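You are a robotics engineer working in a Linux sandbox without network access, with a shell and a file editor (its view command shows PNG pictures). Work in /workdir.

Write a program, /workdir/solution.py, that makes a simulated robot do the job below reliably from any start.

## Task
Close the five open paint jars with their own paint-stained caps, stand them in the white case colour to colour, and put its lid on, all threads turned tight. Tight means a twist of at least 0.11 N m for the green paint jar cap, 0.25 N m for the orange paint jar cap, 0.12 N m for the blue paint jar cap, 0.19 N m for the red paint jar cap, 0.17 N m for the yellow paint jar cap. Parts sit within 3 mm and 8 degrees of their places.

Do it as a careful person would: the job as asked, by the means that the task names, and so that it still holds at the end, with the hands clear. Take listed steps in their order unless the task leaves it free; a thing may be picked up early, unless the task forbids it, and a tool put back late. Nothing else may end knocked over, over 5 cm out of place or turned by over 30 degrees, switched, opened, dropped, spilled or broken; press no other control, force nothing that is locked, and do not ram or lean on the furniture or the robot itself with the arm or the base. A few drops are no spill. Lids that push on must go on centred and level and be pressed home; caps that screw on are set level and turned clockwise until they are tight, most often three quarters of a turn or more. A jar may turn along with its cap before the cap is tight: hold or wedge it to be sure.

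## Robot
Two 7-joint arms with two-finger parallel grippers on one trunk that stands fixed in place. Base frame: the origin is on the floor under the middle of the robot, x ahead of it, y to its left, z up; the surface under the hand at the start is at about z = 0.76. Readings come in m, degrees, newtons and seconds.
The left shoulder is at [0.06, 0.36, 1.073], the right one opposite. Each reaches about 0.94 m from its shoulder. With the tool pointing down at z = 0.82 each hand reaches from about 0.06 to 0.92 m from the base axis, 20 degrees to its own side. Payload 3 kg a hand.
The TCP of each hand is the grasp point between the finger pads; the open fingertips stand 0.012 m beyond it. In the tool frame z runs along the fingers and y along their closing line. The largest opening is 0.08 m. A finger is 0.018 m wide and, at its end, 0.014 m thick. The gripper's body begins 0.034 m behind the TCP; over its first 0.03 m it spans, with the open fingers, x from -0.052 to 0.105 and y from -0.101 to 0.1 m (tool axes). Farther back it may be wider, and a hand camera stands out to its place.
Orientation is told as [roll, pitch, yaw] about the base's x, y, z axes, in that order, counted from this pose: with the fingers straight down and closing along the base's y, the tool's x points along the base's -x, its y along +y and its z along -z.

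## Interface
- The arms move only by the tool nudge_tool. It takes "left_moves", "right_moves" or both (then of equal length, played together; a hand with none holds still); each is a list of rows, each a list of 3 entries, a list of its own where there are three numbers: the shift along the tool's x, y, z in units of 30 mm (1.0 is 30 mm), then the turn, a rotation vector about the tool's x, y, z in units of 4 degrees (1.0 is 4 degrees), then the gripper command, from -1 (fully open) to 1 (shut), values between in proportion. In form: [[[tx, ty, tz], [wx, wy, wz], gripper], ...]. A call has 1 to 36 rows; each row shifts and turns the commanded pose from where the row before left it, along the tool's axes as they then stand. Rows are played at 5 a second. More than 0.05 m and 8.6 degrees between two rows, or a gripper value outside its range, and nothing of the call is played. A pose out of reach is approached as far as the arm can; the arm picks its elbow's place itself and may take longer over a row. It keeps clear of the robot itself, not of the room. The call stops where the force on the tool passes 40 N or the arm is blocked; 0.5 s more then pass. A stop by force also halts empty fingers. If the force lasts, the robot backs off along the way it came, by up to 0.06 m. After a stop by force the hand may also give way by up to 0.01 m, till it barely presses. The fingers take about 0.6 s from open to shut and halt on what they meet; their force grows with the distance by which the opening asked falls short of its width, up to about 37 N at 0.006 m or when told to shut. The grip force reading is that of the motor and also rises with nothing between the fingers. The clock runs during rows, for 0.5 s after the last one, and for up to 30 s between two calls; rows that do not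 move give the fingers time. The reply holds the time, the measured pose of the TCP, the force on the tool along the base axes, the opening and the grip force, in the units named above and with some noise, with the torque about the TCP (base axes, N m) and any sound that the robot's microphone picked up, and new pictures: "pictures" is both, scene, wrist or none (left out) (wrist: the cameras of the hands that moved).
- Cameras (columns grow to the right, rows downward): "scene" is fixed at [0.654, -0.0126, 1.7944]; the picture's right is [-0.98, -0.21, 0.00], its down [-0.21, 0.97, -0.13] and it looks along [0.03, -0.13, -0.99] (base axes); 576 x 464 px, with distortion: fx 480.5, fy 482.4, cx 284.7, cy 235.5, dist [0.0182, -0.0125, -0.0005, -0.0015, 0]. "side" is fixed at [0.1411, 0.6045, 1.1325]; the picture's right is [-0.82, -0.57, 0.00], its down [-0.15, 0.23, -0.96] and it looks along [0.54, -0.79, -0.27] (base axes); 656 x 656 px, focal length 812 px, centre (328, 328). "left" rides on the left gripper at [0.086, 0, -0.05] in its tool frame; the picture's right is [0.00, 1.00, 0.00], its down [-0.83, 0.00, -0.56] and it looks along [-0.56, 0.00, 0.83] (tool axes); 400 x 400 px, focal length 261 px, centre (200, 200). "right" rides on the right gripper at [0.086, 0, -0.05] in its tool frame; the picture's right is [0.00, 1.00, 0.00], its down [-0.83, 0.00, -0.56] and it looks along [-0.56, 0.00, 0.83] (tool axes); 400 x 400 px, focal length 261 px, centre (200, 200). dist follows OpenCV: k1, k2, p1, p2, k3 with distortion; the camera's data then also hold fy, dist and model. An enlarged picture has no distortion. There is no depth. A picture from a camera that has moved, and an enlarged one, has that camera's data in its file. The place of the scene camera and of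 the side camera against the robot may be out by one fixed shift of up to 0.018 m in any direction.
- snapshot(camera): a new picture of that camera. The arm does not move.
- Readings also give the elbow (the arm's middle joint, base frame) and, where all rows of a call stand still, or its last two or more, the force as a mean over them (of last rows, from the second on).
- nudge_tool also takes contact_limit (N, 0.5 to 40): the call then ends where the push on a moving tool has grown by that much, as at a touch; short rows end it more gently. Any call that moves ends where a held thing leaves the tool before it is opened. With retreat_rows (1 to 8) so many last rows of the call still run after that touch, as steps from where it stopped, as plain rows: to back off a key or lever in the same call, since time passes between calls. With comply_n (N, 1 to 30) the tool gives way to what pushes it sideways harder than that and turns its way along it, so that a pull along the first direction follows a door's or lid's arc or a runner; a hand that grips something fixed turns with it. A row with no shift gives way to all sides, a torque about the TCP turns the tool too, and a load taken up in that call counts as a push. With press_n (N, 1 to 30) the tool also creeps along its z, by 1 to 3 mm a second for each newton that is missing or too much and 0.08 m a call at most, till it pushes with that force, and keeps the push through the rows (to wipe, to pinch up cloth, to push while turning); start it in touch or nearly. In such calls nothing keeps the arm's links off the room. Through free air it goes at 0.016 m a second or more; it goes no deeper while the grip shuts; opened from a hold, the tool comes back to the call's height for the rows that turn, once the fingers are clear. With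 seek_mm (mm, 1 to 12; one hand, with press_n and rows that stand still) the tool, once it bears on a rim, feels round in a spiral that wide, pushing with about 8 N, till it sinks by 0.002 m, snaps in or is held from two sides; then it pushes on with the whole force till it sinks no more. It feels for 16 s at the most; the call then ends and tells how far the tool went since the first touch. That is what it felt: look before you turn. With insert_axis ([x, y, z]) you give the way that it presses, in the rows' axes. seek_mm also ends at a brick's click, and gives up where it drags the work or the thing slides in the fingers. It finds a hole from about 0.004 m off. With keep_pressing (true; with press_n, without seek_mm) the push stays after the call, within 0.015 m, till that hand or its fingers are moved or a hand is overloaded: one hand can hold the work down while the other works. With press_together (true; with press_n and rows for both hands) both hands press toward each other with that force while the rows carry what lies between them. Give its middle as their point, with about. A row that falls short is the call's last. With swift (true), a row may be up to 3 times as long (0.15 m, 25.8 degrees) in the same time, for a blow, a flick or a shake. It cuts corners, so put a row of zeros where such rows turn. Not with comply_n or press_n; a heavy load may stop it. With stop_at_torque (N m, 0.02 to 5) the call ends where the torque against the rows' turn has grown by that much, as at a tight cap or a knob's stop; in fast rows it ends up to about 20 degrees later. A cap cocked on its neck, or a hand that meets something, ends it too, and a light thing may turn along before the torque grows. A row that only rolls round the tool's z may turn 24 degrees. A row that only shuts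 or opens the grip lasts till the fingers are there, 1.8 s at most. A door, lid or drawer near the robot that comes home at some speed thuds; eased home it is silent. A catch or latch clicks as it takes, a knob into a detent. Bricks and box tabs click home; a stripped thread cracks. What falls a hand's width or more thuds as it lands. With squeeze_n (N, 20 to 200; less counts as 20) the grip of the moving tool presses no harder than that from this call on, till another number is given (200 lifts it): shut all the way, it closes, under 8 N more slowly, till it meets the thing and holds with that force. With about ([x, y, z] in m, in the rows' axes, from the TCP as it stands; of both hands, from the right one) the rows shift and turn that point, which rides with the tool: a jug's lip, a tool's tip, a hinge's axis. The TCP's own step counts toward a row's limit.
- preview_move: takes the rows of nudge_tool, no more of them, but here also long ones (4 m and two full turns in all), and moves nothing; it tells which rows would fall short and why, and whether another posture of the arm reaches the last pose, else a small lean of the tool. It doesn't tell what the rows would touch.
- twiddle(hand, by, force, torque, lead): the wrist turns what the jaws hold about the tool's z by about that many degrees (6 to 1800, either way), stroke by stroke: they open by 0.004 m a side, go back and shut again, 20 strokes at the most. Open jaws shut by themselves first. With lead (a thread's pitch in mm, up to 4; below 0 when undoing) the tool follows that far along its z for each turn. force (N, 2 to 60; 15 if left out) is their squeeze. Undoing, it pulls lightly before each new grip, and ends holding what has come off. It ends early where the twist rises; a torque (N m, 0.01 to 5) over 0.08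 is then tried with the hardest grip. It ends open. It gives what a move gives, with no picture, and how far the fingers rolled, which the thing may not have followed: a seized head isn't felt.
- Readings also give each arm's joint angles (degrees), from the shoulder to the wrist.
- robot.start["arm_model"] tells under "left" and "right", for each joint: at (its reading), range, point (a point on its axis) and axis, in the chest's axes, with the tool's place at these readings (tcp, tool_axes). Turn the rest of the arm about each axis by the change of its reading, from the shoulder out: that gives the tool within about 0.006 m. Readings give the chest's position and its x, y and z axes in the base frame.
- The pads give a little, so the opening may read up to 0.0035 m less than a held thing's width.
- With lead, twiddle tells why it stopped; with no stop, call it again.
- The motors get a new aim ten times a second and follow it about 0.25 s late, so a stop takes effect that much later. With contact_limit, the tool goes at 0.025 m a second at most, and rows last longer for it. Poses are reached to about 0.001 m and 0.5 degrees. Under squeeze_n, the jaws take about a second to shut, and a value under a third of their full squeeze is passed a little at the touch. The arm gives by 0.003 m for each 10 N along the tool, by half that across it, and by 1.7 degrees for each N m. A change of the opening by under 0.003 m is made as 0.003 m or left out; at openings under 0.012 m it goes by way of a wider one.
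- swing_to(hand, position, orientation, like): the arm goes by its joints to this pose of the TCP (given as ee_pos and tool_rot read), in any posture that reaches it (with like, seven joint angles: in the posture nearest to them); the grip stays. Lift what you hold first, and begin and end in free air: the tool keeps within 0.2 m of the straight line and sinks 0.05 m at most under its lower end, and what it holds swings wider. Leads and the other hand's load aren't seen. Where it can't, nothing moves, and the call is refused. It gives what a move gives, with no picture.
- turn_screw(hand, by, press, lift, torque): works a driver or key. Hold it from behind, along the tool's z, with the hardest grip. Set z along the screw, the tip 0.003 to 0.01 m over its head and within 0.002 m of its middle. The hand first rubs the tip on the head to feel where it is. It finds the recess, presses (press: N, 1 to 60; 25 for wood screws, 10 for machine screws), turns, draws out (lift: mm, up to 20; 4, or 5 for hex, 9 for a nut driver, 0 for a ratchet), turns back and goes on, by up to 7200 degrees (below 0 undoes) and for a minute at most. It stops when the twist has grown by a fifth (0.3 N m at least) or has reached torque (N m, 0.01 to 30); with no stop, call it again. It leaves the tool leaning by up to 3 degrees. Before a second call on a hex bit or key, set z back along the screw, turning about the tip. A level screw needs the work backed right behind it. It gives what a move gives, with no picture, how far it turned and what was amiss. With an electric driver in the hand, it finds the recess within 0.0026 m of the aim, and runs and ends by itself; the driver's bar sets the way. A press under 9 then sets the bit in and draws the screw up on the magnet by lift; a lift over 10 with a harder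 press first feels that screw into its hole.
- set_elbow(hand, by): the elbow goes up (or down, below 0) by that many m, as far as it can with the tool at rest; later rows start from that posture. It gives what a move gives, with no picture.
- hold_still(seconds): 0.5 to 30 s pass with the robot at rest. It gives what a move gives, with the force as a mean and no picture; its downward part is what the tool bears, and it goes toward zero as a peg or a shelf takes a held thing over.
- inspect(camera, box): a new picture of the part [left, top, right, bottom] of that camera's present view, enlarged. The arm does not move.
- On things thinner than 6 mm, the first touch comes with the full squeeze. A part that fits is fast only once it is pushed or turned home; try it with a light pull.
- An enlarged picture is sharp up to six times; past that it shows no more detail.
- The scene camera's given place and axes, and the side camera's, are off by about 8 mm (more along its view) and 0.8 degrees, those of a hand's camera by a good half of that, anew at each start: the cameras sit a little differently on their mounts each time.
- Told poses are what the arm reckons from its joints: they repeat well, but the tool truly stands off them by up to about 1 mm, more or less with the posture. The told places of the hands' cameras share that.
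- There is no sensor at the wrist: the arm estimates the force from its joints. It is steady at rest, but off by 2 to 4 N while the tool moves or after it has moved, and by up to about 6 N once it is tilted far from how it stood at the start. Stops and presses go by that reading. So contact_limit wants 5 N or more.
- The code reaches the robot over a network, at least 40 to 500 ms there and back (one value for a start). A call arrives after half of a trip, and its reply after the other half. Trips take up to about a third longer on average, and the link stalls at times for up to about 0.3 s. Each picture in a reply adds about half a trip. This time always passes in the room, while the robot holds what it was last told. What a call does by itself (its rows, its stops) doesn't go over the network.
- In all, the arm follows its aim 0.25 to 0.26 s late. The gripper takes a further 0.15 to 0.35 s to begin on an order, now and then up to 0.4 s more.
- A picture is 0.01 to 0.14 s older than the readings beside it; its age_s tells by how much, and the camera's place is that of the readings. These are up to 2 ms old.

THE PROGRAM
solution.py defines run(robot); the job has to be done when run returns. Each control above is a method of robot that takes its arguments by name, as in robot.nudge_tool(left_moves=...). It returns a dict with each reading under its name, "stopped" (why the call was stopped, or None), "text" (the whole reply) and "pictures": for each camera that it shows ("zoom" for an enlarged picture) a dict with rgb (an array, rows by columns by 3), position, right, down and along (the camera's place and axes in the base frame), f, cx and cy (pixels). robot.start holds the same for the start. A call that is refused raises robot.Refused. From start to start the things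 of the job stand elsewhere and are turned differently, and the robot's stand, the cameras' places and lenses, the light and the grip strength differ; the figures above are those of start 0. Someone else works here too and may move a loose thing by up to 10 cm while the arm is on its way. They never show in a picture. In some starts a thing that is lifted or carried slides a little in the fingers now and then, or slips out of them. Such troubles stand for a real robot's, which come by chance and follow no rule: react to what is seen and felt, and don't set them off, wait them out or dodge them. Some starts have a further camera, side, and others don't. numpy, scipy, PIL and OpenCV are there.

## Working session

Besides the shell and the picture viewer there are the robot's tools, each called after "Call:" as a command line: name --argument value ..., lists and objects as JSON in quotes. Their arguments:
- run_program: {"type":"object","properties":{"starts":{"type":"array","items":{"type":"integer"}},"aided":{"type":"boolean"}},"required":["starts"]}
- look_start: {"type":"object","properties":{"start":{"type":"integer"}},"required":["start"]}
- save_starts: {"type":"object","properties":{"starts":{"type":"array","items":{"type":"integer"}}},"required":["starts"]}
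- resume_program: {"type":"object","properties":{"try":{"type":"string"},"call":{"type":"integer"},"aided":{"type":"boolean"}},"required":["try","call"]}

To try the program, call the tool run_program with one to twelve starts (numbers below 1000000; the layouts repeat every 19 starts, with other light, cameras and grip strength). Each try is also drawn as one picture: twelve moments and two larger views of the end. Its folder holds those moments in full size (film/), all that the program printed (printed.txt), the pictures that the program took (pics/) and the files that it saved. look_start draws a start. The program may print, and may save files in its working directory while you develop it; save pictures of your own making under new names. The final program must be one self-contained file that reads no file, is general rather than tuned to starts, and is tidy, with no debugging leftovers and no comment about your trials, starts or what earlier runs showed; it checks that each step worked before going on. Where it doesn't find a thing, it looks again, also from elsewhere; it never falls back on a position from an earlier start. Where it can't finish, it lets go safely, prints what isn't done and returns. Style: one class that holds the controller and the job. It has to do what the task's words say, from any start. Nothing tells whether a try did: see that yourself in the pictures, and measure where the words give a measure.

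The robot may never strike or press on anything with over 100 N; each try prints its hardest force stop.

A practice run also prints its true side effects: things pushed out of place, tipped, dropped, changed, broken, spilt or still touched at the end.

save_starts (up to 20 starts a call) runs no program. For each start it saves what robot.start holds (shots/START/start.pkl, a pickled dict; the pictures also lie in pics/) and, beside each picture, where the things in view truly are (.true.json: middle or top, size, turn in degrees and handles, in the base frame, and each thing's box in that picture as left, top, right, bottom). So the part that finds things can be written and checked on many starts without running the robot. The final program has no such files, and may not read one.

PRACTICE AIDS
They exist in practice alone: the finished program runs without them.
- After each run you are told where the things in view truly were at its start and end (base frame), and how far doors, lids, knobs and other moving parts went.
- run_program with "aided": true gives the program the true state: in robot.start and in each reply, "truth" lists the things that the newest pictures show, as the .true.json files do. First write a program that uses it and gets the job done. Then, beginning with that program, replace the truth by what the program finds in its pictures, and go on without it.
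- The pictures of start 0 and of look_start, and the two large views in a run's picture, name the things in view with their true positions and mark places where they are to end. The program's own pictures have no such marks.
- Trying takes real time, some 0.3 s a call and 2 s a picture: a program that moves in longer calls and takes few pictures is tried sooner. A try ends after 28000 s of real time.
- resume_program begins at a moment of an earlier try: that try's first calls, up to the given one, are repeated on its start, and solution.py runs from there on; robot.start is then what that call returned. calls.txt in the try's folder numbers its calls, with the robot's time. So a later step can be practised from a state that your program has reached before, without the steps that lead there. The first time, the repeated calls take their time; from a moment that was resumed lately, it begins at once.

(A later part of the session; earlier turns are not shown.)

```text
truly, at the start (base frame, m): paint case middle [0.464, -0.064, 0.769], turned -83.0 degrees; red paint jar middle [0.565, -0.036, 0.779], turned -90.0 degrees; orange paint jar middle [0.565, -0.172, 0.779], turned -90.0 degrees; yellow paint jar middle [0.565, 0.032, 0.779], turned -90.0 degrees; green paint jar middle [0.565, 0.1, 0.779], turned -90.0 degrees; blue paint jar middle [0.573, -0.091, 0.779], turned -91.0 degrees; paint case lid middle [0.486, 0.161, 0.782], turned -103.0 degrees; red paint jar cap middle [0.758, -0.302, 0.766], turned -90.0 degrees; orange paint jar cap middle [0.784, -0.252, 0.766], turned -90.0 degrees; yellow paint jar cap middle [0.758, -0.235, 0.766], turned -90.0 degrees; green paint jar cap middle [0.788, -0.283, 0.766], turned -90.0 degrees; blue paint jar cap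 middle [0.82, -0.255, 0.766], turned -91.0 degrees; glue gun trigger middle [0.601, -0.332, 0.78], slid to -0.0 (shut 0.0, open 0.014); glue gun middle [0.616, -0.316, 0.782], turned 7.0 degrees; glue gun stand middle [0.68, -0.335, 0.79], turned to 0.0 degrees (shut 0.0, open 80.0); clay saucer middle [0.701, -0.356, 0.767], turned -90.0 degrees
truly, at the end (base frame, m): paint case middle [0.464, -0.064, 0.769], turned -83.0 degrees; red paint jar middle [0.454, 0.012, 0.783], turned 5.0 degrees; orange paint jar middle [0.46, -0.026, 0.783], turned -14.0 degrees; yellow paint jar middle [0.465, -0.065, 0.783], turned 2.0 degrees; green paint jar middle [0.469, -0.103, 0.783], turned -92.0 degrees; blue paint jar middle [0.473, -0.141, 0.783], turned 5.0 degrees; paint case lid middle [0.464, -0.064, 0.788], turned -83.0 degrees; red paint jar cap middle [0.454, 0.012, 0.799], turned -124.0 degrees; orange paint jar cap middle [0.46, -0.026, 0.799], turned -96.0 degrees; yellow paint jar cap middle [0.465, -0.065, 0.799], turned -65.0 degrees; green paint jar cap middle [0.469, -0.103, 0.8], turned -128.0 degrees; blue paint jar cap middle [0.473, -0.141, 0.799], turned -66.0 degrees; sponge middle [0.51, 0.34, 0.776]; sanding block middle [0.515, 0.52, 0.775], turned -96.0 degrees; glue gun middle [0.616, -0.316, 0.782], turned 7.0 degrees; glue gun trigger middle [0.601, -0.332, 0.78], slid to -0.0 (shut 0.0, open 0.014)
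truly, parts that move: glue gun trigger slides from 0 (shut) to 14 (open) mm: -0 at the start, -0 to -0 on the way, -0 at the end; glue gun stand turns from 0 (shut) to 80 (open) degrees: 0 at the start, 0 to 0 on the way, 0 at the end; steel box lid turns from 0 (shut) to 105 (open) degrees: -0 at the start, -0 to -0 on the way, -0 at the end; rear axle turns from 0 (shut) to 360 (open) degrees: 0 at the start, 0 to 0 on the way, 0 at the end
.012 140 20 627.5
    down [0.0003 0.     0.0006] False
    up_gripped blue paint jar cap t 638.2 [-1.2  0.3 12.5] tilt 180 w 0.0314 
    up_station blue paint jar cap t 649.1 [-0.9  0.  11.8] tilt 90 w 0.0314 
    left_cap blue paint jar cap t 674.7 [ 1.3 -0.9  6.8] tilt 0 w 0.0314 
    set [ 0.3457 -0.0297  0.7735]
    cap set [ 0.    -0.001  0.   ]
  travel off blue left 0.0024 0 (np.float64(-0.2003490670909347), np.float64(0.1000006092366954)) [24.3, -32.0, -26.0, 161.7, -18.1, 49.2, 13.7]
    down_gripped blue paint jar cap t 694.4 [-0.7  0.3  7.5] tilt 0 w 0.0311 
    down_overjar blue paint jar cap t 698.2 [-0.2 -0.6  7.8] tilt 0 w 0.0311 
    on jar [ 0.5739 -0.0917  0.8054]
    screwed [ 0.5746 -0.0909  0.8035] (np.float64(-68.2), np.float64(-6.212030323694273e-18)) [-0.07, 0.2, 0.0]
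  travel off blue right 0.0058 70 (np.float64(69.8972074505144), np.float64(0.40000974763864866)) [33.4, 31.3, -5.6, 119.5, 5.9, 29.9, -46.3]
    jar_gripped blue paint jar t 717.5 [-0.8 -0.1 18.8] tilt 0 w 0.0319 
    rel 342.0 [0.79, 0.802] [0.76, 0.798] [0.001 0.    0.   ]
    jar_station blue paint jar t 721.3 [-0.8 -0.2 18.7] tilt 1 w 0.0319 
  STOP blue 752.4 the twist at the wrist rose to the torque asked for
    twiddle 752.4 83.0 3
    rel 70.0 [0.896, 0.909] [0.867, 0.905]
    jar_home blue paint jar t 768.9 [ 0.4  0.3 19.5] tilt 1 w 0.0311 
stow yellow 774.7
    jar_well yellow paint jar t 787.9 [-0.5 -0.2 20.4] tilt 1 w 0.0286 
    in well [ 0.4644 -0.0649  0.8035]
     [ 0.    -0.001  0.014] 0
stow orange 796.2
    jar_well orange paint jar t 809.1 [ 1.1 -0.6 21.3] tilt 0 w 0.0286 
    in well [ 0.4593 -0.0254  0.8045]
     [-0.00036896  0.00028325  0.014     ] 0
stow green 817.0
    jar_well green paint jar t 830.3 [ 0.1 -0.7 20.5] tilt 0 w 0.0283 
    in well [ 0.4685 -0.1019  0.8038]
     [-0.00063104 -0.00028325  0.014     ] 0
stow red 838.3
    jar_well red paint jar t 850.4 [ 0.4 -0.2 20.8] tilt 0 w 0.0286 
    in well [0.455  0.0114 0.804 ]
     [-0.00073793  0.00056649  0.014     ] 0
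stow blue 858.3
    jar_well blue paint jar t 870.6 [ 0.5  0.5 20. ] tilt 0 w 0.0311 
    in well [ 0.473  -0.1393  0.8034]
     [-0.00026207 -0.00056649  0.014     ] 0
stow lid 879.5
    lid [-0.0013 -0.0004  0.0158] 0 -83.0 -83.0 0.0532 [0. 0. 0.]
    lid touch [ 0.4641 -0.0625  0.8034]
    pressed [ 0.4648 -0.0633  0.8033]
  travel off lid left 0.0026 0 (np.float64(-0.19860371674974253), np.float64(0.20000487393810312)) [11.0, -29.6, -12.4, 162.3, -7.8, 47.3, 5.4]

start 3: the program ran to its end; ended at 921 s after 490 calls; force stops 0; side effects: none; picture: runs/012_start3/film.png
truly, at the start (base frame, m): paint case middle [0.47, -0.033, 0.769], turned -83.0 degrees; red paint jar middle [0.565, 0.014, 0.779], turned -90.0 degrees; orange paint jar middle [0.565, -0.122, 0.779], turned -90.0 degrees; yellow paint jar middle [0.565, 0.082, 0.779], turned -90.0 degrees; green paint jar middle [0.565, 0.15, 0.779], turned -90.0 degrees; blue paint jar middle [0.567, -0.074, 0.779], turned -84.0 degrees; paint case lid middle [0.46, 0.206, 0.782], turned -61.0 degrees; red paint jar cap middle [0.758, -0.252, 0.766], turned -90.0 degrees; orange paint jar cap middle [0.784, -0.202, 0.766], turned -90.0 degrees; yellow paint jar cap middle [0.758, -0.185, 0.766], turned -90.0 degrees; green paint jar cap middle [0.788, -0.233, 0.766], turned -90.0 degrees; blue paint jar cap middle [0.833, -0.206, 0.766], turned -84.0 degrees; glue gun trigger middle [0.601, -0.282, 0.78], slid to -0.0 (shut 0.0, open 0.014); glue gun middle [0.616, -0.266, 0.782], turned 7.0 degrees; glue gun stand middle [0.68, -0.285, 0.79], turned to 0.0 degrees (shut 0.0, open 80.0); clay saucer middle [0.701, -0.306, 0.767], turned -90.0 degrees
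truly, at the end (base frame, m): paint case middle [0.47, -0.034, 0.769], turned -83.0 degrees; red paint jar middle [0.461, 0.042, 0.783], turned -90.0 degrees; orange paint jar middle [0.466, 0.004, 0.783], turned -161.0 degrees; yellow paint jar middle [0.471, -0.034, 0.783], turned -123.0 degrees; green paint jar middle [0.476, -0.072, 0.783], turned -89.0 degrees; blue paint jar middle [0.48, -0.109, 0.783], turned 1.0 degrees; paint case lid middle [0.471, -0.034, 0.788], turned -83.0 degrees; red paint jar cap middle [0.461, 0.042, 0.799], turned 150.0 degrees; orange paint jar cap middle [0.466, 0.004, 0.799], turned 97.0 degrees; yellow paint jar cap middle [0.471, -0.034, 0.799], turned -179.0 degrees; green paint jar cap middle [0.476, -0.072, 0.8], turned -122.0 degrees; blue paint jar cap middle [0.48, -0.109, 0.799], turned 27.0 degrees; sponge middle [0.51, 0.39, 0.776]; rear axle middle [0.558, -0.477, 0.772], turned to 0.0 degrees (shut 0.0, open 360.0); glue gun middle [0.616, -0.266, 0.782], turned 7.0 degrees; glue gun trigger middle [0.601, -0.282, 0.78], slid to -0.0 (shut 0.0, open 0.014)
truly, parts that move: glue gun trigger slides from 0 (shut) to 14 (open) mm: -0 at the start, -0 to -0 on the way, -0 at the end; glue gun stand turns from 0 (shut) to 80 (open) degrees: 0 at the start, 0 to 0 on the way, 0 at the end; steel box lid turns from 0 (shut) to 105 (open) degrees: -0 at the start, -0 to -0 on the way, -0 at the end; rear axle turns from 0 (shut) to 360 (open) degrees: 0 at the start, 0 to 0 on the way, 0 at the end
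int jar', [0.566, -0.072, 0.779], 0), ('paint case lid', [0.46, 0.205, 0.782], 0), ('blue paint jar cap', [0.3, 0.065, 0.766], 180)]
blue 0.012 200 20 681.5
    down [ 0.0008 -0.      0.    ] False
    up_gripped blue paint jar cap t 694.5 [-1.1 -0.2 11.9] tilt 180 w 0.0319 
    up_station blue paint jar cap t 704.1 [-0.5  0.2 12.4] tilt 90 w 0.0319 
    left_cap blue paint jar cap t 725.4 [-0.4 -0.5  8. ] tilt 1 w 0.0319 
    set [ 0.3445 -0.0306  0.7737]
    cap set [ 0.    -0.001  0.   ]
    down_gripped blue paint jar cap t 741.5 [-0.3  0.3  7.1] tilt 0 w 0.0316 
    down_overjar blue paint jar cap t 744.6 [0.2 0.5 6.9] tilt 0 w 0.0316 
    on jar [ 0.5656 -0.0717  0.8051]
    screwed [ 0.5673 -0.0708  0.803 ] (np.float64(-66.09860371674972), np.float64(-0.20000487393810315)) [0.11, 0.04, -0.04]
  travel off blue right 0.0061 70 (np.float64(70.0994764030852), np.float64(-0.3000004569183584)) [35.6, 31.5, -5.6, 119.6, 6.3, 28.9, -44.9]
    jar_gripped blue paint jar t 761.1 [-2.   0.4 18.4] tilt 0 w 0.0311 
    rel 245.0 [0.79, 0.802] [0.76, 0.798] [0.    0.002 0.   ]
    jar_station blue paint jar t 764.0 [-1.8  0.1 18.9] tilt 0 w 0.0311 
  STOP blue 790.7 the twist at the wrist rose to the torque asked for
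    twiddle 790.7 83.0 3
    rel 334.0 [0.898, 0.911] [0.869, 0.907]
    jar_home blue paint jar t 804.2 [-1.1  0.6 17.7] tilt 0 w 0.0311 
stow yellow 808.6
    jar_well yellow paint jar t 818.4 [-0.8  0.4 21.1] tilt 0 w 0.0291 
    in well [ 0.4704 -0.0334  0.8045]
     [0.    0.    0.014] 0
stow orange 824.0
    jar_well orange paint jar t 833.7 [-0.6 -0.1 21.4] tilt 0 w 0.0291 
    in well [0.4655 0.0047 0.8042]
     [-0.00036896 -0.00071675  0.014     ] 0
stow green 839.4
    jar_well green paint jar t 850.0 [ 0.5  0.  21.5] tilt 0 w 0.0288 
    in well [ 0.475  -0.0699  0.8045]
     [ 0.00036896 -0.00028325  0.014     ] 0
stow red 855.7
    jar_well red paint jar t 865.0 [-0.2 -0.1 20.9] tilt 0 w 0.0291 
    in well [0.4605 0.0426 0.8044]
     [ 0.00026207 -0.00043351  0.014     ] 0
stow blue 870.7
    jar_well blue paint jar t 879.6 [-0.3  0.1 20.4] tilt 0 w 0.0314 
    in well [ 0.4798 -0.1077  0.8036]
     [-0.00026207  0.00043351  0.014     ] 0
stow lid 885.1
    lid [0.0006 0.0005 0.015 ] 0 -83.0 -83.0 0.0532 [0. 0. 0.]
    lid touch [ 0.4696 -0.0339  0.8032]
    pressed [ 0.4702 -0.0342  0.803 ]
  travel off lid left 0.0023 0 (np.float64(-0.0020944674101248673), np.float64(-0.20001096663911896)) [6.4, -29.8, -7.3, 163.0, -4.1, 46.5, 2.9]

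start 4: the program ran to its end; ended at 895 s after 448 calls; force stops 0; side effects: none; picture: runs/012_start4/film.png
truly, at the start (base frame, m): paint case middle [0.553, -0.157, 0.769], turned 85.0 degrees; red paint jar middle [0.665, -0.086, 0.779], turned -90.0 degrees; orange paint jar middle [0.665, -0.222, 0.779], turned -90.0 degrees; yellow paint jar middle [0.665, -0.018, 0.779], turned -90.0 degrees; green paint jar middle [0.665, 0.05, 0.779], turned -90.0 degrees; blue paint jar middle [0.665, -0.154, 0.779], turned -90.0 degrees; paint case lid middle [0.57, 0.113, 0.782], turned -112.0 degrees; red paint jar cap middle [0.858, -0.352, 0.766], turned -90.0 degrees; orange paint jar cap middle [0.884, -0.302, 0.766], turned -90.0 degrees; yellow paint jar cap middle [0.858, -0.285, 0.766], turned -90.0 degrees; green paint jar cap middle [0.888, -0.333, 0.766], turned -90.0 degrees; blue paint jar cap middle [0.915, -0.314, 0.766], turned -90.0 degrees; sponge middle [0.61, 0.29, 0.776]; wooden plaque middle [0.73, 0.295, 0.766], turned -86.0 degrees; glue gun trigger middle [0.701, -0.382, 0.78], slid to -0.0 (shut 0.0, open 0.014); glue gun middle [0.717, -0.366, 0.782], turned 7.0 degrees
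truly, at the end (base frame, m): paint case middle [0.554, -0.158, 0.769], turned 85.0 degrees; red paint jar middle [0.547, -0.234, 0.783], turned -1.0 degrees; orange paint jar middle [0.55, -0.195, 0.783], turned -61.0 degrees; yellow paint jar middle [0.555, -0.158, 0.783], turned -93.0 degrees; green paint jar middle [0.558, -0.12, 0.783], turned -103.0 degrees; blue paint jar middle [0.561, -0.082, 0.783], turned 22.0 degrees; paint case lid middle [0.554, -0.157, 0.788], turned -95.0 degrees; red paint jar cap middle [0.547, -0.234, 0.799], turned -36.0 degrees; orange paint jar cap middle [0.55, -0.195, 0.799], turned -153.0 degrees; yellow paint jar cap middle [0.555, -0.158, 0.8], turned -156.0 degrees; green paint jar cap middle [0.558, -0.12, 0.799], turned -145.0 degrees; blue paint jar cap middle [0.561, -0.082, 0.799], turned -63.0 degrees; sponge middle [0.61, 0.29, 0.776]; glue gun middle [0.717, -0.366, 0.782], turned 7.0 degrees; glue gun trigger middle [0.701, -0.382, 0.78], slid to -0.0 (shut 0.0, open 0.014); rear axle middle [0.658, -0.577, 0.772], turned to 0.0 degrees (shut 0.0, open 360.0)
truly, parts that move: glue gun trigger slides from 0 (shut) to 14 (open) mm: -0 at the start, -0 to -0 on the way, -0 at the end; glue gun stand turns from 0 (shut) to 80 (open) degrees: 0 at the start, 0 to 0 on the way, 0 at the end; steel box lid turns from 0 (shut) to 105 (open) degrees: -0 at the start, -0 to -0 on the way, -0 at the end; rear axle turns from 0 (shut) to 360 (open) degrees: 0 at the start, 0 to 0 on the way, 0 at the end
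03 0.0001 0.0004] False
    up_gripped blue paint jar cap t 647.8 [-2.   0.7 12.4] tilt 180 w 0.0317 
  travel off blue right 0.0035 90 (np.float64(90.00309873927448), np.float64(20.100253473126358)) [21.8, 6.4, 9.1, 132.5, -22.9, 53.9, -43.3]
    up_station blue paint jar cap t 657.6 [-2.   1.  13.4] tilt 88 w 0.0309 
    left_cap blue paint jar cap t 679.2 [-0.1  0.8  8.8] tilt 2 w 0.0312 
    set [ 0.4448 -0.0299  0.7752]
    cap set [-5.55111512e-17 -1.00000000e-03  0.00000000e+00]
    down_gripped blue paint jar cap t 696.4 [-0.5  1.3  7.1] tilt 0 w 0.0309 
    down_overjar blue paint jar cap t 699.8 [-1.3  0.4  7. ] tilt 0 w 0.0309 
    on jar [ 0.6673 -0.153   0.8052]
    screwed [ 0.6685 -0.1519  0.8032] (np.float64(-76.90069814268855), np.float64(0.10000243698389903)) [0.08, 0.08, 0.18]
  travel off blue right 0.0065 70 (np.float64(69.89965093290904), np.float64(0.1000006092366954)) [22.9, 38.9, -4.2, 105.4, 4.6, 36.1, -54.0]
    jar_gripped blue paint jar t 717.3 [-0.7  0.4 17.9] tilt 1 w 0.0317 
    rel 352.0 [0.79, 0.803] [0.76, 0.798] [0.001 0.002 0.   ]
    jar_station blue paint jar t 720.6 [-0.7 -0.2 18. ] tilt 0 w 0.0317 
  STOP blue 750.5 the twist at the wrist rose to the torque asked for
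    twiddle 750.5 106.0 3
    rel 85.0 [0.897, 0.91] [0.868, 0.906]
    jar_home blue paint jar t 766.0 [ 3.4  1.  17.5] tilt 0 w 0.0312 
stow yellow 770.6
    jar_well yellow paint jar t 781.1 [ 0.9  0.7 20.6] tilt 0 w 0.0291 
    in well [ 0.554  -0.156   0.8041]
     [0.001 0.    0.014] 0
stow red 787.3
    jar_well red paint jar t 798.1 [ 0.4  0.5 20.5] tilt 1 w 0.0291 
    in well [ 0.5467 -0.2328  0.8037]
     [-0.00037616 -0.0002892   0.014     ] 0
stow orange 804.2
    jar_well orange paint jar t 815.6 [ 0.4  0.1 21.2] tilt 0 w 0.0291 
    in well [ 0.5497 -0.1944  0.8046]
     [-0.00068808 -0.0001446   0.014     ] 0
stow green 821.9
    jar_well green paint jar t 832.9 [-1.  -0.3 20. ] tilt 0 w 0.0286 
    in well [ 0.5571 -0.1201  0.8035]
     [ 0.00068808 -0.0008554   0.014     ] 0
stow blue 839.2
    jar_well blue paint jar t 849.1 [ 0.2  0.6 21.6] tilt 0 w 0.0317 
    in well [ 0.5595 -0.0819  0.8042]
     [0.00037616 0.0002892  0.014     ] 0
stow lid 855.4
    lid [-0.0005 -0.      0.0146] 0 -95.0 -95.0 0.0533 [0. 0. 0.]
    lid touch [ 0.5532 -0.1567  0.803 ]
    pressed [ 0.5538 -0.1572  0.8028]
  travel off lid left 0.0032 0 (np.float64(-0.20209446741010995), np.float64(-0.20001096663911896)) [8.8, -29.7, -10.2, 162.8, -6.1, 46.5, 3.9]

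start 5: the program ran to its end; ended at 827 s after 451 calls; force stops 0; side effects: none; picture: runs/012_start5/film.png
truly, at the start (base frame, m): paint case middle [0.552, -0.063, 0.769], turned -87.0 degrees; red paint jar middle [0.615, -0.036, 0.779], turned -90.0 degrees; orange paint jar middle [0.615, -0.172, 0.779], turned -90.0 degrees; yellow paint jar middle [0.615, 0.032, 0.779], turned -90.0 degrees; green paint jar middle [0.615, 0.1, 0.779], turned -90.0 degrees; blue paint jar middle [0.626, -0.116, 0.779], turned -86.0 degrees; paint case lid middle [0.575, 0.168, 0.782], turned 178.0 degrees; red paint jar cap middle [0.808, -0.302, 0.766], turned -90.0 degrees; orange paint jar cap middle [0.834, -0.252, 0.766], turned -90.0 degrees; yellow paint jar cap middle [0.808, -0.235, 0.766], turned -90.0 degrees; green paint jar cap middle [0.838, -0.283, 0.766], turned -90.0 degrees; blue paint jar cap middle [0.887, -0.257, 0.766], turned -86.0 degrees; glue gun middle [0.666, -0.316, 0.782], turned 7.0 degrees; glue gun trigger middle [0.651, -0.332, 0.78], slid to -0.0 (shut 0.0, open 0.014); glue gun stand middle [0.73, -0.335, 0.79], turned to 0.0 degrees (shut 0.0, open 80.0); rear axle middle [0.608, -0.527, 0.772], turned to 0.0 degrees (shut 0.0, open 360.0)
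truly, at the end (base frame, m): paint case middle [0.553, -0.063, 0.769], turned -87.0 degrees; red paint jar middle [0.549, 0.012, 0.783], turned -59.0 degrees; orange paint jar middle [0.551, -0.025, 0.783], turned 1.0 degrees; yellow paint jar middle [0.552, -0.062, 0.783], turned -59.0 degrees; green paint jar middle [0.553, -0.101, 0.783], turned -158.0 degrees; blue paint jar middle [0.556, -0.138, 0.783], turned 20.0 degrees; paint case lid middle [0.553, -0.063, 0.788], turned 93.0 degrees; red paint jar cap middle [0.549, 0.012, 0.8], turned -118.0 degrees; orange paint jar cap middle [0.551, -0.025, 0.8], turned -30.0 degrees; yellow paint jar cap middle [0.552, -0.062, 0.8], turned -57.0 degrees; green paint jar cap middle [0.553, -0.101, 0.799], turned 73.0 degrees; blue paint jar cap middle [0.556, -0.138, 0.799], turned -65.0 degrees; sponge middle [0.56, 0.34, 0.776]; sanding block middle [0.565, 0.52, 0.775], turned -96.0 degrees; glue gun middle [0.666, -0.316, 0.782], turned 7.0 degrees; glue gun trigger middle [0.651, -0.332, 0.78], slid to -0.0 (shut 0.0, open 0.014)
truly, parts that move: glue gun trigger slides from 0 (shut) to 14 (open) mm: -0 at the start, -0 to -0 on the way, -0 at the end; glue gun stand turns from 0 (shut) to 80 (open) degrees: 0 at the start, 0 to 0 on the way, 0 at the end; rear axle turns from 0 (shut) to 360 (open) degrees: 0 at the start, 0 to 0 on the way, 0 at the end; steel box lid turns from 0 (shut) to 105 (open) degrees: -0 at the start, -0 to -0 on the way, -0 at the end
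9, 0.907]
    jar_home orange paint jar t 577.8 [-1.3 -0.6 16.8] tilt 0 w 0.0289 
blue 0.0119 140 25 582.2
    down [-0.0001 -0.0001 -0.0007] False
    up_gripped blue paint jar cap t 591.5 [-0.1 -0.1 11.7] tilt 180 w 0.0309 
    up_station blue paint jar cap t 601.3 [-0.8  0.2 11.3] tilt 90 w 0.0309 
    left_cap blue paint jar cap t 622.7 [ 0.  -0.2  8. ] tilt 0 w 0.0313 
    set [ 0.3944 -0.0299  0.7746]
    cap set [-0.001  0.     0.   ]
  travel off blue left 0.0021 0 (np.float64(0.10000000000000675), np.float64(4.853207825191922e-20)) [22.0, -31.6, -24.1, 162.3, -16.3, 48.2, 12.1]
    down_gripped blue paint jar cap t 638.4 [ 0.6 -0.2  7.5] tilt 0 w 0.0309 
    down_overjar blue paint jar cap t 641.5 [0.7 0.4 7.8] tilt 0 w 0.0309 
    on jar [ 0.6254 -0.116   0.8056]
    screwed [ 0.6265 -0.1149  0.8032] (np.float64(-72.5998254669862), np.float64(0.10000015230859388)) [-0.01, 0.11, -0.02]
  travel off blue right 0.0065 70 (np.float64(69.79930186688146), np.float64(0.20000121846596738)) [28.2, 35.7, -4.8, 111.5, 5.1, 33.4, -49.8]
    jar_gripped blue paint jar t 658.2 [-2.3 -0.2 17.9] tilt 0 w 0.032 
    rel 352.0 [0.79, 0.802] [0.76, 0.798] [0.    0.002 0.   ]
    jar_station blue paint jar t 661.4 [-2.3 -0.1 17.8] tilt 1 w 0.032 
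  STOP blue 689.5 the twist at the wrist rose to the torque asked for
    twiddle 689.5 102.0 3
    rel 85.0 [0.897, 0.909] [0.867, 0.906]
    jar_home blue paint jar t 704.3 [-0.3 -0.8 18.2] tilt 1 w 0.0313 
stow yellow 708.7
    jar_well yellow paint jar t 719.6 [ 0.6 -0.5 20. ] tilt 0 w 0.0292 
    in well [ 0.5512 -0.0626  0.804 ]
     [0.    0.001 0.014] 0
stow green 725.3
    jar_well green paint jar t 737.2 [ 0.5 -0.9 20.1] tilt 0 w 0.0289 
    in well [ 0.553  -0.1004  0.8037]
     [-9.88766337e-04 -5.20776793e-05  1.40000000e-02] 0
stow red 743.1
    jar_well red paint jar t 752.0 [-0.5 -0.1 20.4] tilt 0 w 0.0292 
    in well [0.5483 0.0126 0.8037]
     [-2.24673255e-05  1.04155359e-04  1.40000000e-02] 0
stow orange 757.9
    jar_well orange paint jar t 768.1 [-0.5  0.2 20.6] tilt 1 w 0.0292 
    in well [ 0.5507 -0.0256  0.8038]
     [-1.12336628e-05  5.20776793e-05  1.40000000e-02] 0
stow blue 774.0
    jar_well blue paint jar t 782.7 [-0.6 -1.2 21.3] tilt 0 w 0.0316 
    in well [ 0.5555 -0.1387  0.8045]
     [2.24673255e-05 8.95844641e-04 1.40000000e-02] 0
stow lid 788.4
    lid [-0.0012 -0.0004  0.015 ] 1 93.0 -87.0 0.053 [0. 0. 0.]
    lid touch [ 0.552  -0.0618  0.8028]
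    pressed [ 0.5525 -0.0623  0.8026]

start 6: the program ran to its end; ended at 836 s after 450 calls; force stops 0; side effects: none; picture: runs/012_start6/film.png
truly, at the start (base frame, m): paint case middle [0.503, -0.165, 0.769], turned -70.0 degrees; red paint jar middle [0.615, -0.136, 0.779], turned -90.0 degrees; orange paint jar middle [0.615, -0.272, 0.779], turned -90.0 degrees; yellow paint jar middle [0.615, -0.068, 0.779], turned -90.0 degrees; green paint jar middle [0.615, 0.0, 0.779], turned -90.0 degrees; blue paint jar middle [0.615, -0.204, 0.779], turned -90.0 degrees; paint case lid middle [0.551, 0.06, 0.782], turned -87.0 degrees; red paint jar cap middle [0.808, -0.402, 0.766], turned -90.0 degrees; orange paint jar cap middle [0.834, -0.352, 0.766], turned -90.0 degrees; yellow paint jar cap middle [0.808, -0.335, 0.766], turned -90.0 degrees; green paint jar cap middle [0.838, -0.383, 0.766], turned -90.0 degrees; blue paint jar cap middle [0.865, -0.364, 0.766], turned -90.0 degrees; sponge middle [0.56, 0.24, 0.776]; glue gun trigger middle [0.651, -0.432, 0.78], slid to -0.0 (shut 0.0, open 0.014); glue gun middle [0.667, -0.416, 0.782], turned 7.0 degrees; glue gun stand middle [0.73, -0.435, 0.79], turned to 0.0 degrees (shut 0.0, open 80.0)
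truly, at the end (base frame, m): paint case middle [0.503, -0.165, 0.769], turned -70.0 degrees; red paint jar middle [0.478, -0.094, 0.783], turned -86.0 degrees; orange paint jar middle [0.49, -0.13, 0.783], turned -66.0 degrees; yellow paint jar middle [0.504, -0.165, 0.783], turned 0.0 degrees; green paint jar middle [0.517, -0.202, 0.783], turned -92.0 degrees; blue paint jar middle [0.53, -0.237, 0.783], turned 2.0 degrees; paint case lid middle [0.504, -0.166, 0.788], turned -70.0 degrees; red paint jar cap middle [0.478, -0.094, 0.8], turned -146.0 degrees; orange paint jar cap middle [0.49, -0.13, 0.8], turned -155.0 degrees; yellow paint jar cap middle [0.504, -0.165, 0.799], turned -73.0 degrees; green paint jar cap middle [0.517, -0.202, 0.8], turned -35.0 degrees; blue paint jar cap middle [0.53, -0.237, 0.799], turned -82.0 degrees; sanding block middle [0.565, 0.42, 0.775], turned -96.0 degrees; sponge middle [0.56, 0.24, 0.776]; glue gun trigger middle [0.651, -0.432, 0.78], slid to -0.0 (shut 0.0, open 0.014); glue gun middle [0.667, -0.416, 0.782], turned 7.0 degrees
truly, parts that move: glue gun trigger slides from 0 (shut) to 14 (open) mm: -0 at the start, -0 to -0 on the way, -0 at the end; glue gun stand turns from 0 (shut) to 80 (open) degrees: 0 at the start, 0 to 0 on the way, 0 at the end; steel box lid turns from 0 (shut) to 105 (open) degrees: -0 at the start, -0 to -0 on the way, -0 at the end
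.0 2
    rel 60.0 [0.899, 0.912] [0.869, 0.908]
    jar_home red paint jar t 573.1 [-1.1 -0.  17.7] tilt 0 w 0.029 
blue 0.012 140 20 578.1
    down [-0.0001 -0.0001 -0.0004] False
    up_gripped blue paint jar cap t 587.7 [-1.2  0.3 11. ] tilt 180 w 0.0313 
  travel off blue right 0.0025 90 (np.float64(89.86774782763837), np.float64(19.800111251960576)) [36.5, -0.3, -2.8, 140.5, -20.8, 52.9, -41.6]
    up_station blue paint jar cap t 598.0 [-0.9  0.  11.3] tilt 90 w 0.0313 
    left_cap blue paint jar cap t 620.2 [-0.5  0.7  8.5] tilt 1 w 0.0313 
    set [ 0.3951 -0.0301  0.7749]
    cap set [0.    0.001 0.   ]
    down_gripped blue paint jar cap t 637.5 [1.  0.3 7.8] tilt 0 w 0.031 
    down_overjar blue paint jar cap t 641.1 [0.3 0.6 7.3] tilt 0 w 0.031 
    on jar [ 0.615  -0.2034  0.8057]
    screwed [ 0.6165 -0.2042  0.8037] (np.float64(-80.19999999999999), np.float64(6.212030323694272e-18)) [0.35, 0.13, -0.06]
  travel off blue right 0.007 70 (np.float64(70.29860371674974), np.float64(0.20000487393810318)) [22.1, 31.0, -6.0, 120.5, 6.5, 29.2, -59.0]
    jar_gripped blue paint jar t 658.8 [-1.9 -0.3 18.2] tilt 0 w 0.0313 
    rel 356.0 [0.79, 0.802] [0.76, 0.798] [0.    0.002 0.   ]
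    jar_station blue paint jar t 662.4 [-1.1  0.1 18.2] tilt 1 w 0.0313 
  STOP blue 689.7 the twist at the wrist rose to the torque asked for
    twiddle 689.7 88.0 3
    rel 84.0 [0.896, 0.909] [0.867, 0.905]
    jar_home blue paint jar t 704.8 [ 2.  -0.1 18.4] tilt 2 w 0.0316 
stow yellow 709.9
    jar_well yellow paint jar t 720.8 [-0.6 -0.4 20.3] tilt 0 w 0.029 
    in well [ 0.503  -0.1651  0.804 ]
     [0.    0.    0.014] 0
stow orange 727.5
    jar_well orange paint jar t 738.2 [-0.1 -0.7 19.6] tilt 1 w 0.029 
    in well [ 0.4893 -0.1302  0.8029]
     [-0.00100323 -0.00070832  0.014     ] 0
stow green 745.0
    jar_well green paint jar t 756.2 [-0.8  0.  19.9] tilt 1 w 0.029 
    in well [ 0.5163 -0.2022  0.8031]
     [ 3.23455362e-06 -1.29168041e-03  1.40000000e-02] 0
stow red 762.8
    jar_well red paint jar t 773.1 [-0.1 -0.1 21.3] tilt 0 w 0.0283 
    in well [ 0.4775 -0.0948  0.8042]
     [-6.46910725e-06  5.83360820e-04  1.40000000e-02] 0
stow blue 779.7
    jar_well blue paint jar t 790.2 [-0.2 -0.2 20.7] tilt 1 w 0.031 
    in well [ 0.5299 -0.2366  0.8041]
     [0.00100647 0.00041664 0.014     ] 0
stow lid 796.8
    lid [-0.0003  0.0005  0.0151] 0 -71.0 -70.0 0.0532 [0. 0. 0.]
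    lid touch [ 0.5021 -0.1656  0.8033]
    pressed [ 0.5028 -0.1661  0.8031]

start 7: the program crashed; ended at 196 s after 105 calls; force stops 0; side effects: jar orange/cap is still touched; picture: runs/012_start7/film.png
truly, at the start (base frame, m): paint case middle [0.465, -0.12, 0.769], turned -76.0 degrees; red paint jar middle [0.565, -0.086, 0.779], turned -90.0 degrees; orange paint jar middle [0.565, -0.222, 0.779], turned -90.0 degrees; yellow paint jar middle [0.565, -0.018, 0.779], turned -90.0 degrees; green paint jar middle [0.565, 0.05, 0.779], turned -90.0 degrees; blue paint jar middle [0.565, -0.154, 0.779], turned -90.0 degrees; paint case lid middle [0.473, 0.115, 0.782], turned -92.0 degrees; red paint jar cap middle [0.758, -0.352, 0.766], turned -90.0 degrees; orange paint jar cap middle [0.784, -0.302, 0.766], turned -90.0 degrees; yellow paint jar cap middle [0.758, -0.285, 0.766], turned -90.0 degrees; green paint jar cap middle [0.788, -0.333, 0.766], turned -90.0 degrees; blue paint jar cap middle [0.815, -0.314, 0.766], turned -90.0 degrees; glue gun trigger middle [0.601, -0.382, 0.78], slid to -0.0 (shut 0.0, open 0.014); glue gun middle [0.617, -0.366, 0.782], turned 7.0 degrees; mixing cup middle [0.76, 0.24, 0.776], turned -90.0 degrees; wooden plaque middle [0.63, 0.295, 0.766], turned -86.0 degrees
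truly, at the end (base frame, m): 
truly, parts that move: glue gun trigger slides from 0 (shut) to 14 (open) mm: -0 at the start, -0 to -0 on the way, -0 at the end; glue gun stand turns from 0 (shut) to 80 (open) degrees: 0 at the start, 0 to 0 on the way, 0 at the end; steel box lid turns from 0 (shut) to 105 (open) degrees: -0 at the start, -0 to -0 on the way, -0 at the end
0.4 [-0.6  0.6 11.9] tilt 179 w 0.0288 
    up_station yellow paint jar cap t 60.1 [-0.4 -0.1 10.9] tilt 90 w 0.0288 
    left_cap yellow paint jar cap t 83.1 [-0.2  0.7  6.5] tilt 1 w 0.0288 
    set [ 0.3445 -0.0301  0.7733]
    cap set [0. 0. 0.]
    down_gripped yellow paint jar cap t 101.6 [0.3 0.5 7.5] tilt 0 w 0.0285 
    down_overjar yellow paint jar cap t 104.9 [-0.2  2.1  7.6] tilt 0 w 0.0285 
    on jar [ 0.5644 -0.017   0.8055]
    screwed [ 0.5657 -0.016   0.8032] (np.float64(-61.99965093290906), np.float64(-0.10000060923669542)) [0.09, 0.21, -0.13]
  travel off yellow right 0.0067 70 (np.float64(70.39912734556415), np.float64(0.5000007615058536)) [38.6, 35.0, -4.3, 112.7, 4.1, 32.9, -38.7]
    jar_gripped yellow paint jar t 122.5 [-1.2 -0.4 18.6] tilt 0 w 0.0288 
    rel 338.0 [0.79, 0.802] [0.76, 0.798] [0.    0.002 0.   ]
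    jar_station yellow paint jar t 125.7 [-1.6  0.5 18.2] tilt 1 w 0.0288 
  STOP yellow 155.0 the twist at the wrist rose to the torque asked for
    twiddle 155.0 82.0 3
    rel 66.0 [0.897, 0.909] [0.867, 0.905]
    jar_home yellow paint jar t 169.4 [ 0.6 -0.  18.4] tilt 0 w 0.0285 
orange 0.0114 130 40 174.5
    down [ 0.0005 -0.0001  0.0003] False
    up_gripped orange paint jar cap t 184.5 [-0.6 -0.3 15.6] tilt 180 w 0.0282 
    up_station orange paint jar cap t 193.9 [ 289.7 -439.3  -99.3] tilt 180 w 0.0282 UNSEEN
Traceback (most recent call last):
  File "solution.py", line 254, in run
    try: j.run()
         ~~~~~^^
  File "solution.py", line 240, in run
    if t['tilt']>90: s.flip(k,yaw,tilt)
                     ~~~~~~^^^^^^^^^^^^
  File "solution.py", line 156, in flip
    s.jaws('left',d+0.014); s.swing('left',H+[0,0.08,0.05],Rl,[8,17,25,152,121,78,-83]); s.move('left',H+[0,0.04,0],Rl); s.look('left','offered',H,0.04)
                            ~~~~~~~^^^^^^^^^^^^^^^^^^^^^^^^^^^^^^^^^^^^^^^^^^^^^^^^^^^^
  File "solution.py", line 85, in swing
    o=s.note(s.r.swing_to(hand=h,position=list(map(float,p)),orientation=Rot.from_matrix(R@R0).as_euler('xyz',degrees=True).tolist(),like=q.tolist()))
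                                                                                                                                          ^^^^^^^^
AttributeError: 'NoneType' object has no attribute 'tolist'

start 8: the program ran to its end; ended at 832 s after 450 calls; force stops 0; side effects: none; picture: runs/012_start8/film.png
truly, at the start (base frame, m): paint case middle [0.482, -0.094, 0.769], turned 77.0 degrees; red paint jar middle [0.565, -0.036, 0.779], turned -90.0 degrees; orange paint jar middle [0.565, -0.172, 0.779], turned -90.0 degrees; yellow paint jar middle [0.565, 0.032, 0.779], turned -90.0 degrees; green paint jar middle [0.565, 0.1, 0.779], turned -90.0 degrees; blue paint jar middle [0.566, -0.121, 0.779], turned -84.0 degrees; paint case lid middle [0.457, 0.16, 0.782], turned -77.0 degrees; red paint jar cap middle [0.758, -0.302, 0.766], turned -90.0 degrees; orange paint jar cap middle [0.784, -0.252, 0.766], turned -90.0 degrees; yellow paint jar cap middle [0.758, -0.235, 0.766], turned -90.0 degrees; green paint jar cap middle [0.788, -0.283, 0.766], turned -90.0 degrees; blue paint jar cap middle [0.83, -0.256, 0.766], turned -84.0 degrees; glue gun trigger middle [0.601, -0.332, 0.78], slid to -0.0 (shut 0.0, open 0.014); glue gun middle [0.616, -0.316, 0.782], turned 7.0 degrees; glue gun stand middle [0.68, -0.335, 0.79], turned to 0.0 degrees (shut 0.0, open 80.0); wooden plaque middle [0.63, 0.345, 0.766], turned -86.0 degrees
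truly, at the end (base frame, m): paint case middle [0.483, -0.094, 0.769], turned 77.0 degrees; red paint jar middle [0.465, -0.168, 0.783], turned -56.0 degrees; orange paint jar middle [0.474, -0.13, 0.783], turned -89.0 degrees; yellow paint jar middle [0.482, -0.094, 0.783], turned -85.0 degrees; green paint jar middle [0.491, -0.058, 0.783], turned -89.0 degrees; blue paint jar middle [0.5, -0.021, 0.783], turned 11.0 degrees; paint case lid middle [0.483, -0.094, 0.788], turned -103.0 degrees; red paint jar cap middle [0.465, -0.168, 0.799], turned 174.0 degrees; orange paint jar cap middle [0.474, -0.13, 0.8], turned -155.0 degrees; yellow paint jar cap middle [0.482, -0.094, 0.8], turned -47.0 degrees; green paint jar cap middle [0.491, -0.058, 0.8], turned -122.0 degrees; blue paint jar cap middle [0.5, -0.021, 0.799], turned -74.0 degrees; sponge middle [0.51, 0.34, 0.776]; glue gun middle [0.616, -0.316, 0.782], turned 7.0 degrees; sanding block middle [0.515, 0.52, 0.775], turned -96.0 degrees; glue gun trigger middle [0.601, -0.332, 0.78], slid to -0.0 (shut 0.0, open 0.014)
truly, parts that move: glue gun trigger slides from 0 (shut) to 14 (open) mm: -0 at the start, -0 to -0 on the way, -0 at the end; glue gun stand turns from 0 (shut) to 80 (open) degrees: 0 at the start, 0 to 0 on the way, 0 at the end; steel box lid turns from 0 (shut) to 105 (open) degrees: -0 at the start, -0 to -0 on the way, -0 at the end; rear axle turns from 0 (shut) to 360 (open) degrees: 0 at the start, 0 to 0 on the way, 0 at the end
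   rel 129.0 [0.897, 0.91] [0.868, 0.906]
    jar_home red paint jar t 566.8 [-0.5  0.2 18.7] tilt 1 w 0.0286 
blue 0.012 140 20 571.9
    down [-0.0001 -0.0002  0.0001] False
    up_gripped blue paint jar cap t 581.6 [-0.8 -0.3 11.8] tilt 180 w 0.0311 
    up_station blue paint jar cap t 591.7 [-0.  -1.5 10.6] tilt 90 w 0.0311 
    left_cap blue paint jar cap t 614.8 [1.1 0.2 8.1] tilt 1 w 0.0313 
    set [ 0.3456 -0.0307  0.7752]
    cap set [-0.001 -0.001  0.   ]
  travel off blue left 0.0021 0 (np.float64(-0.00017453301381920028), np.float64(0.10000015230859391)) [23.9, -31.8, -25.8, 161.9, -17.9, 48.9, 13.6]
    down_gripped blue paint jar cap t 633.2 [-0.3  0.1  7.5] tilt 0 w 0.0311 
    down_overjar blue paint jar cap t 636.4 [-0.7 -0.2  7.5] tilt 1 w 0.0311 
    on jar [ 0.5671 -0.1206  0.8061]
    screwed [ 0.5691 -0.1196  0.8037] (np.float64(-71.0), np.float64(1.2424117416441814e-17)) [-0.05, 0.19, 0.05]
  travel off blue right 0.0069 70 (np.float64(70.4986037422697), np.float64(0.40000243687254794)) [32.2, 29.2, -6.4, 123.8, 6.5, 27.7, -49.8]
    jar_gripped blue paint jar t 654.0 [-0.9  0.  18.3] tilt 0 w 0.0319 
    rel 346.0 [0.79, 0.803] [0.76, 0.798] [0.001 0.001 0.   ]
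    jar_station blue paint jar t 657.5 [-2.1 -0.4 17.9] tilt 0 w 0.0319 
  STOP blue 686.9 the twist at the wrist rose to the torque asked for
    twiddle 686.9 89.0 3
    rel 84.0 [0.897, 0.909] [0.867, 0.906]
    jar_home blue paint jar t 702.2 [-0.7 -0.5 17.5] tilt 0 w 0.0316 
stow yellow 707.4
    jar_well yellow paint jar t 718.3 [-1.5 -0.5 19.7] tilt 0 w 0.0292 
    in well [ 0.4813 -0.0947  0.803 ]
     [0.    0.    0.014] 0
stow orange 725.0
    jar_well orange paint jar t 735.3 [-0.7 -0.  21.1] tilt 0 w 0.0289 
    in well [ 0.4727 -0.1314  0.804 ]
     [0.00054814 0.00102606 0.014     ] 0
stow green 741.9
    jar_well green paint jar t 753.4 [-0.6  0.  20.6] tilt 0 w 0.0289 
    in well [ 0.4904 -0.0566  0.8032]
     [-5.48140065e-04 -2.60624618e-05  1.40000000e-02] 0
stow red 759.7
    jar_well red paint jar t 769.7 [-0.8 -0.3 20.8] tilt 0 w 0.0289 
    in well [ 0.4651 -0.168   0.8036]
     [9.62801301e-05 5.21249237e-05 1.40000000e-02] 0
stow blue 776.2
    jar_well blue paint jar t 786.6 [-1.6  0.2 20.7] tilt 1 w 0.0316 
    in well [ 0.4995 -0.0223  0.8035]
     [ 0.00090372 -0.00105212  0.014     ] 0
stow lid 793.1
    lid [-0.0004  0.0002  0.0147] 0 -103.0 -103.0 0.0532 [0. 0. 0.]
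    lid touch [ 0.4827 -0.0934  0.8031]
    pressed [ 0.4828 -0.0939  0.8028]

start 9: the program ran to its end; ended at 945 s after 447 calls; force stops 0; side effects: none; picture: runs/012_start9/film.png
truly, at the start (base frame, m): paint case middle [0.573, -0.211, 0.769], turned -111.0 degrees; red paint jar middle [0.665, -0.136, 0.779], turned -90.0 degrees; orange paint jar middle [0.665, -0.272, 0.779], turned -90.0 degrees; yellow paint jar middle [0.665, -0.068, 0.779], turned -90.0 degrees; green paint jar middle [0.665, 0.0, 0.779], turned -90.0 degrees; blue paint jar middle [0.666, -0.207, 0.779], turned -87.0 degrees; paint case lid middle [0.554, 0.012, 0.782], turned -90.0 degrees; red paint jar cap middle [0.858, -0.402, 0.766], turned -90.0 degrees; orange paint jar cap middle [0.884, -0.352, 0.766], turned -90.0 degrees; yellow paint jar cap middle [0.858, -0.335, 0.766], turned -90.0 degrees; green paint jar cap middle [0.888, -0.383, 0.766], turned -90.0 degrees; blue paint jar cap middle [0.924, -0.353, 0.766], turned -87.0 degrees; glue gun trigger middle [0.701, -0.432, 0.78], slid to -0.0 (shut 0.0, open 0.014); glue gun middle [0.716, -0.416, 0.782], turned 7.0 degrees; sponge middle [0.61, 0.24, 0.776]; glue gun stand middle [0.78, -0.435, 0.79], turned to 0.0 degrees (shut 0.0, open 80.0)
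truly, at the end (base frame, m): paint case middle [0.574, -0.212, 0.769], turned -111.0 degrees; red paint jar middle [0.601, -0.141, 0.783], turned -57.0 degrees; orange paint jar middle [0.588, -0.176, 0.783], turned -60.0 degrees; yellow paint jar middle [0.575, -0.213, 0.783], turned 0.0 degrees; green paint jar middle [0.561, -0.248, 0.783], turned -55.0 degrees; blue paint jar middle [0.546, -0.284, 0.783], turned 7.0 degrees; paint case lid middle [0.574, -0.213, 0.788], turned -111.0 degrees; red paint jar cap middle [0.601, -0.141, 0.799], turned -96.0 degrees; orange paint jar cap middle [0.588, -0.176, 0.799], turned -156.0 degrees; yellow paint jar cap middle [0.575, -0.213, 0.799], turned -79.0 degrees; green paint jar cap middle [0.561, -0.248, 0.8], turned -50.0 degrees; blue paint jar cap middle [0.546, -0.284, 0.799], turned -91.0 degrees; sanding block middle [0.615, 0.42, 0.775], turned -96.0 degrees; sponge middle [0.61, 0.24, 0.776]; glue gun trigger middle [0.701, -0.432, 0.78], slid to -0.0 (shut 0.0, open 0.014); glue gun middle [0.716, -0.416, 0.782], turned 7.0 degrees
truly, parts that move: glue gun trigger slides from 0 (shut) to 14 (open) mm: -0 at the start, -0 to -0 on the way, -0 at the end; glue gun stand turns from 0 (shut) to 80 (open) degrees: 0 at the start, 0 to 0 on the way, 0 at the end; steel box lid turns from 0 (shut) to 105 (open) degrees: -0 at the start, -0 to -0 on the way, -0 at the end
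0 2
    rel 355.0 [0.899, 0.911] [0.869, 0.907]
    jar_home green paint jar t 633.5 [-2.1  0.2 16.7] tilt 0 w 0.0295 
blue 0.0118 150 30 639.6
    down [-0.0001  0.0001  0.0007] False
    up_gripped blue paint jar cap t 651.0 [-1.5 -0.9 13.3] tilt 180 w 0.0317 
    up_station blue paint jar cap t 662.1 [-1.  -0.3 13.9] tilt 88 w 0.031 
    left_cap blue paint jar cap t 687.0 [1.4 0.2 8.7] tilt 2 w 0.0313 
    set [ 0.4456 -0.0302  0.7756]
    cap set [-0.001 -0.004  0.   ]
    down_gripped blue paint jar cap t 707.2 [-0.8 -0.7  7.6] tilt 0 w 0.0313 
    down_overjar blue paint jar cap t 711.4 [0.  0.5 7.1] tilt 1 w 0.0313 
    on jar [ 0.6662 -0.2061  0.8058]
    screwed [ 0.6685 -0.2059  0.8033] (np.float64(-81.80069813311853), np.float64(0.20000121846596736)) [-0.05, -0.15, 0.02]
  travel off blue right 0.0064 70 (np.float64(69.7984291964961), np.float64(0.30000411230698004)) [19.7, 37.0, -5.5, 109.1, 5.7, 34.6, -59.2]
    jar_gripped blue paint jar t 732.2 [-1.   0.2 18.1] tilt 0 w 0.0317 
    rel 4.0 [0.79, 0.802] [0.76, 0.798] [0.    0.002 0.   ]
    jar_station blue paint jar t 736.4 [-1.1  0.1 18.4] tilt 0 w 0.0317 
  STOP blue 767.1 the twist at the wrist rose to the torque asked for
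    twiddle 767.1 86.0 3
    rel 98.0 [0.897, 0.91] [0.868, 0.906]
    jar_home blue paint jar t 784.1 [ 2.3  0.7 18.5] tilt 0 w 0.0317 
stow yellow 790.4
    jar_well yellow paint jar t 802.4 [-0.   0.4 19.8] tilt 0 w 0.0292 
    in well [ 0.5737 -0.2113  0.8032]
     [ 0.001 -0.001  0.014] 0
stow red 810.5
    jar_well red paint jar t 825.1 [-0.3  0.  21.6] tilt 0 w 0.0284 
    in well [ 0.6009 -0.1401  0.8047]
     [7.64035835e-04 4.78875862e-05 1.40000000e-02] 0
stow orange 833.1
    jar_well orange paint jar t 845.7 [ 0.2 -0.1 21.9] tilt 0 w 0.0284 
    in well [ 0.5871 -0.1756  0.8042]
     [ 0.00038202 -0.00047606  0.014     ] 0
stow green 853.8
    jar_well green paint jar t 867.7 [ 1.3  0.4 20.3] tilt 0 w 0.0292 
    in well [ 0.5606 -0.2454  0.8032]
     [ 0.00061798 -0.00052394  0.014     ] 0
stow blue 876.1
    jar_well blue paint jar t 889.9 [ 0.3 -0.7 21.5] tilt 0 w 0.0313 
    in well [ 0.5455 -0.2819  0.8038]
     [-0.00076404 -0.00104789  0.014     ] 0
stow lid 898.4
    lid [ 0.0003 -0.0007  0.0155] 0 -111.0 -111.0 0.0533 [0. 0. 0.]
    lid touch [ 0.5736 -0.212   0.8033]
    pressed [ 0.5743 -0.2125  0.8031]
  travel off lid left 0.0054 -21.0 (np.float64(-48.63679041449301), np.float64(10.600063115701467)) [44.7, 73.2, 14.9, 22.9, -14.2, 95.1, 1.8]
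```

```bash
cd /workdir; for s in 0 1 2 3 4 5 6 7 8 9; do echo "== $s"; grep -E "MISHAP|MOVED|SOUND|UNSEEN|give up|now|STOP" runs/012_start$s/printed.txt | grep -v "torque asked" | cut -c1-260; done; du -sh runs/012_start0; ls runs/012_start0
```

```text
== 0
MISHAP 835.8 lost lid
   now [('paint case', [0.572, -0.085, 0.769], 0), ('paint case lid', [0.623, 0.154, 0.782], 0)]
   now [('paint case', [0.572, -0.085, 0.769], 0), ('paint case lid', [0.623, 0.154, 0.782], 0)]
== 1
== 2
== 3
MISHAP 662.5 it found no way there; nothing moved
   now [('paint case', [0.47, -0.033, 0.769], 0), ('blue paint jar', [0.566, -0.072, 0.779], 0), ('paint case lid', [0.46, 0.205, 0.782], 0), ('blue paint jar cap', [0.344, -0.03, 0.912], 94)]
   now [('paint case', [0.47, -0.033, 0.769], 0), ('blue paint jar', [0.566, -0.072, 0.779], 0), ('paint case lid', [0.46, 0.205, 0.782], 0), ('blue paint jar cap', [0.3, 0.065, 0.766], 180)]
== 4
== 5
  STOP green 274.0 the arm has no room for the strokes
== 6
== 7
    up_station orange paint jar cap t 193.9 [ 289.7 -439.3  -99.3] tilt 180 w 0.0282 UNSEEN
== 8
== 9
58M	runs/012_start0
calls.txt
data.pkl
film
film.png
pics
printed.txt
solution.py
```

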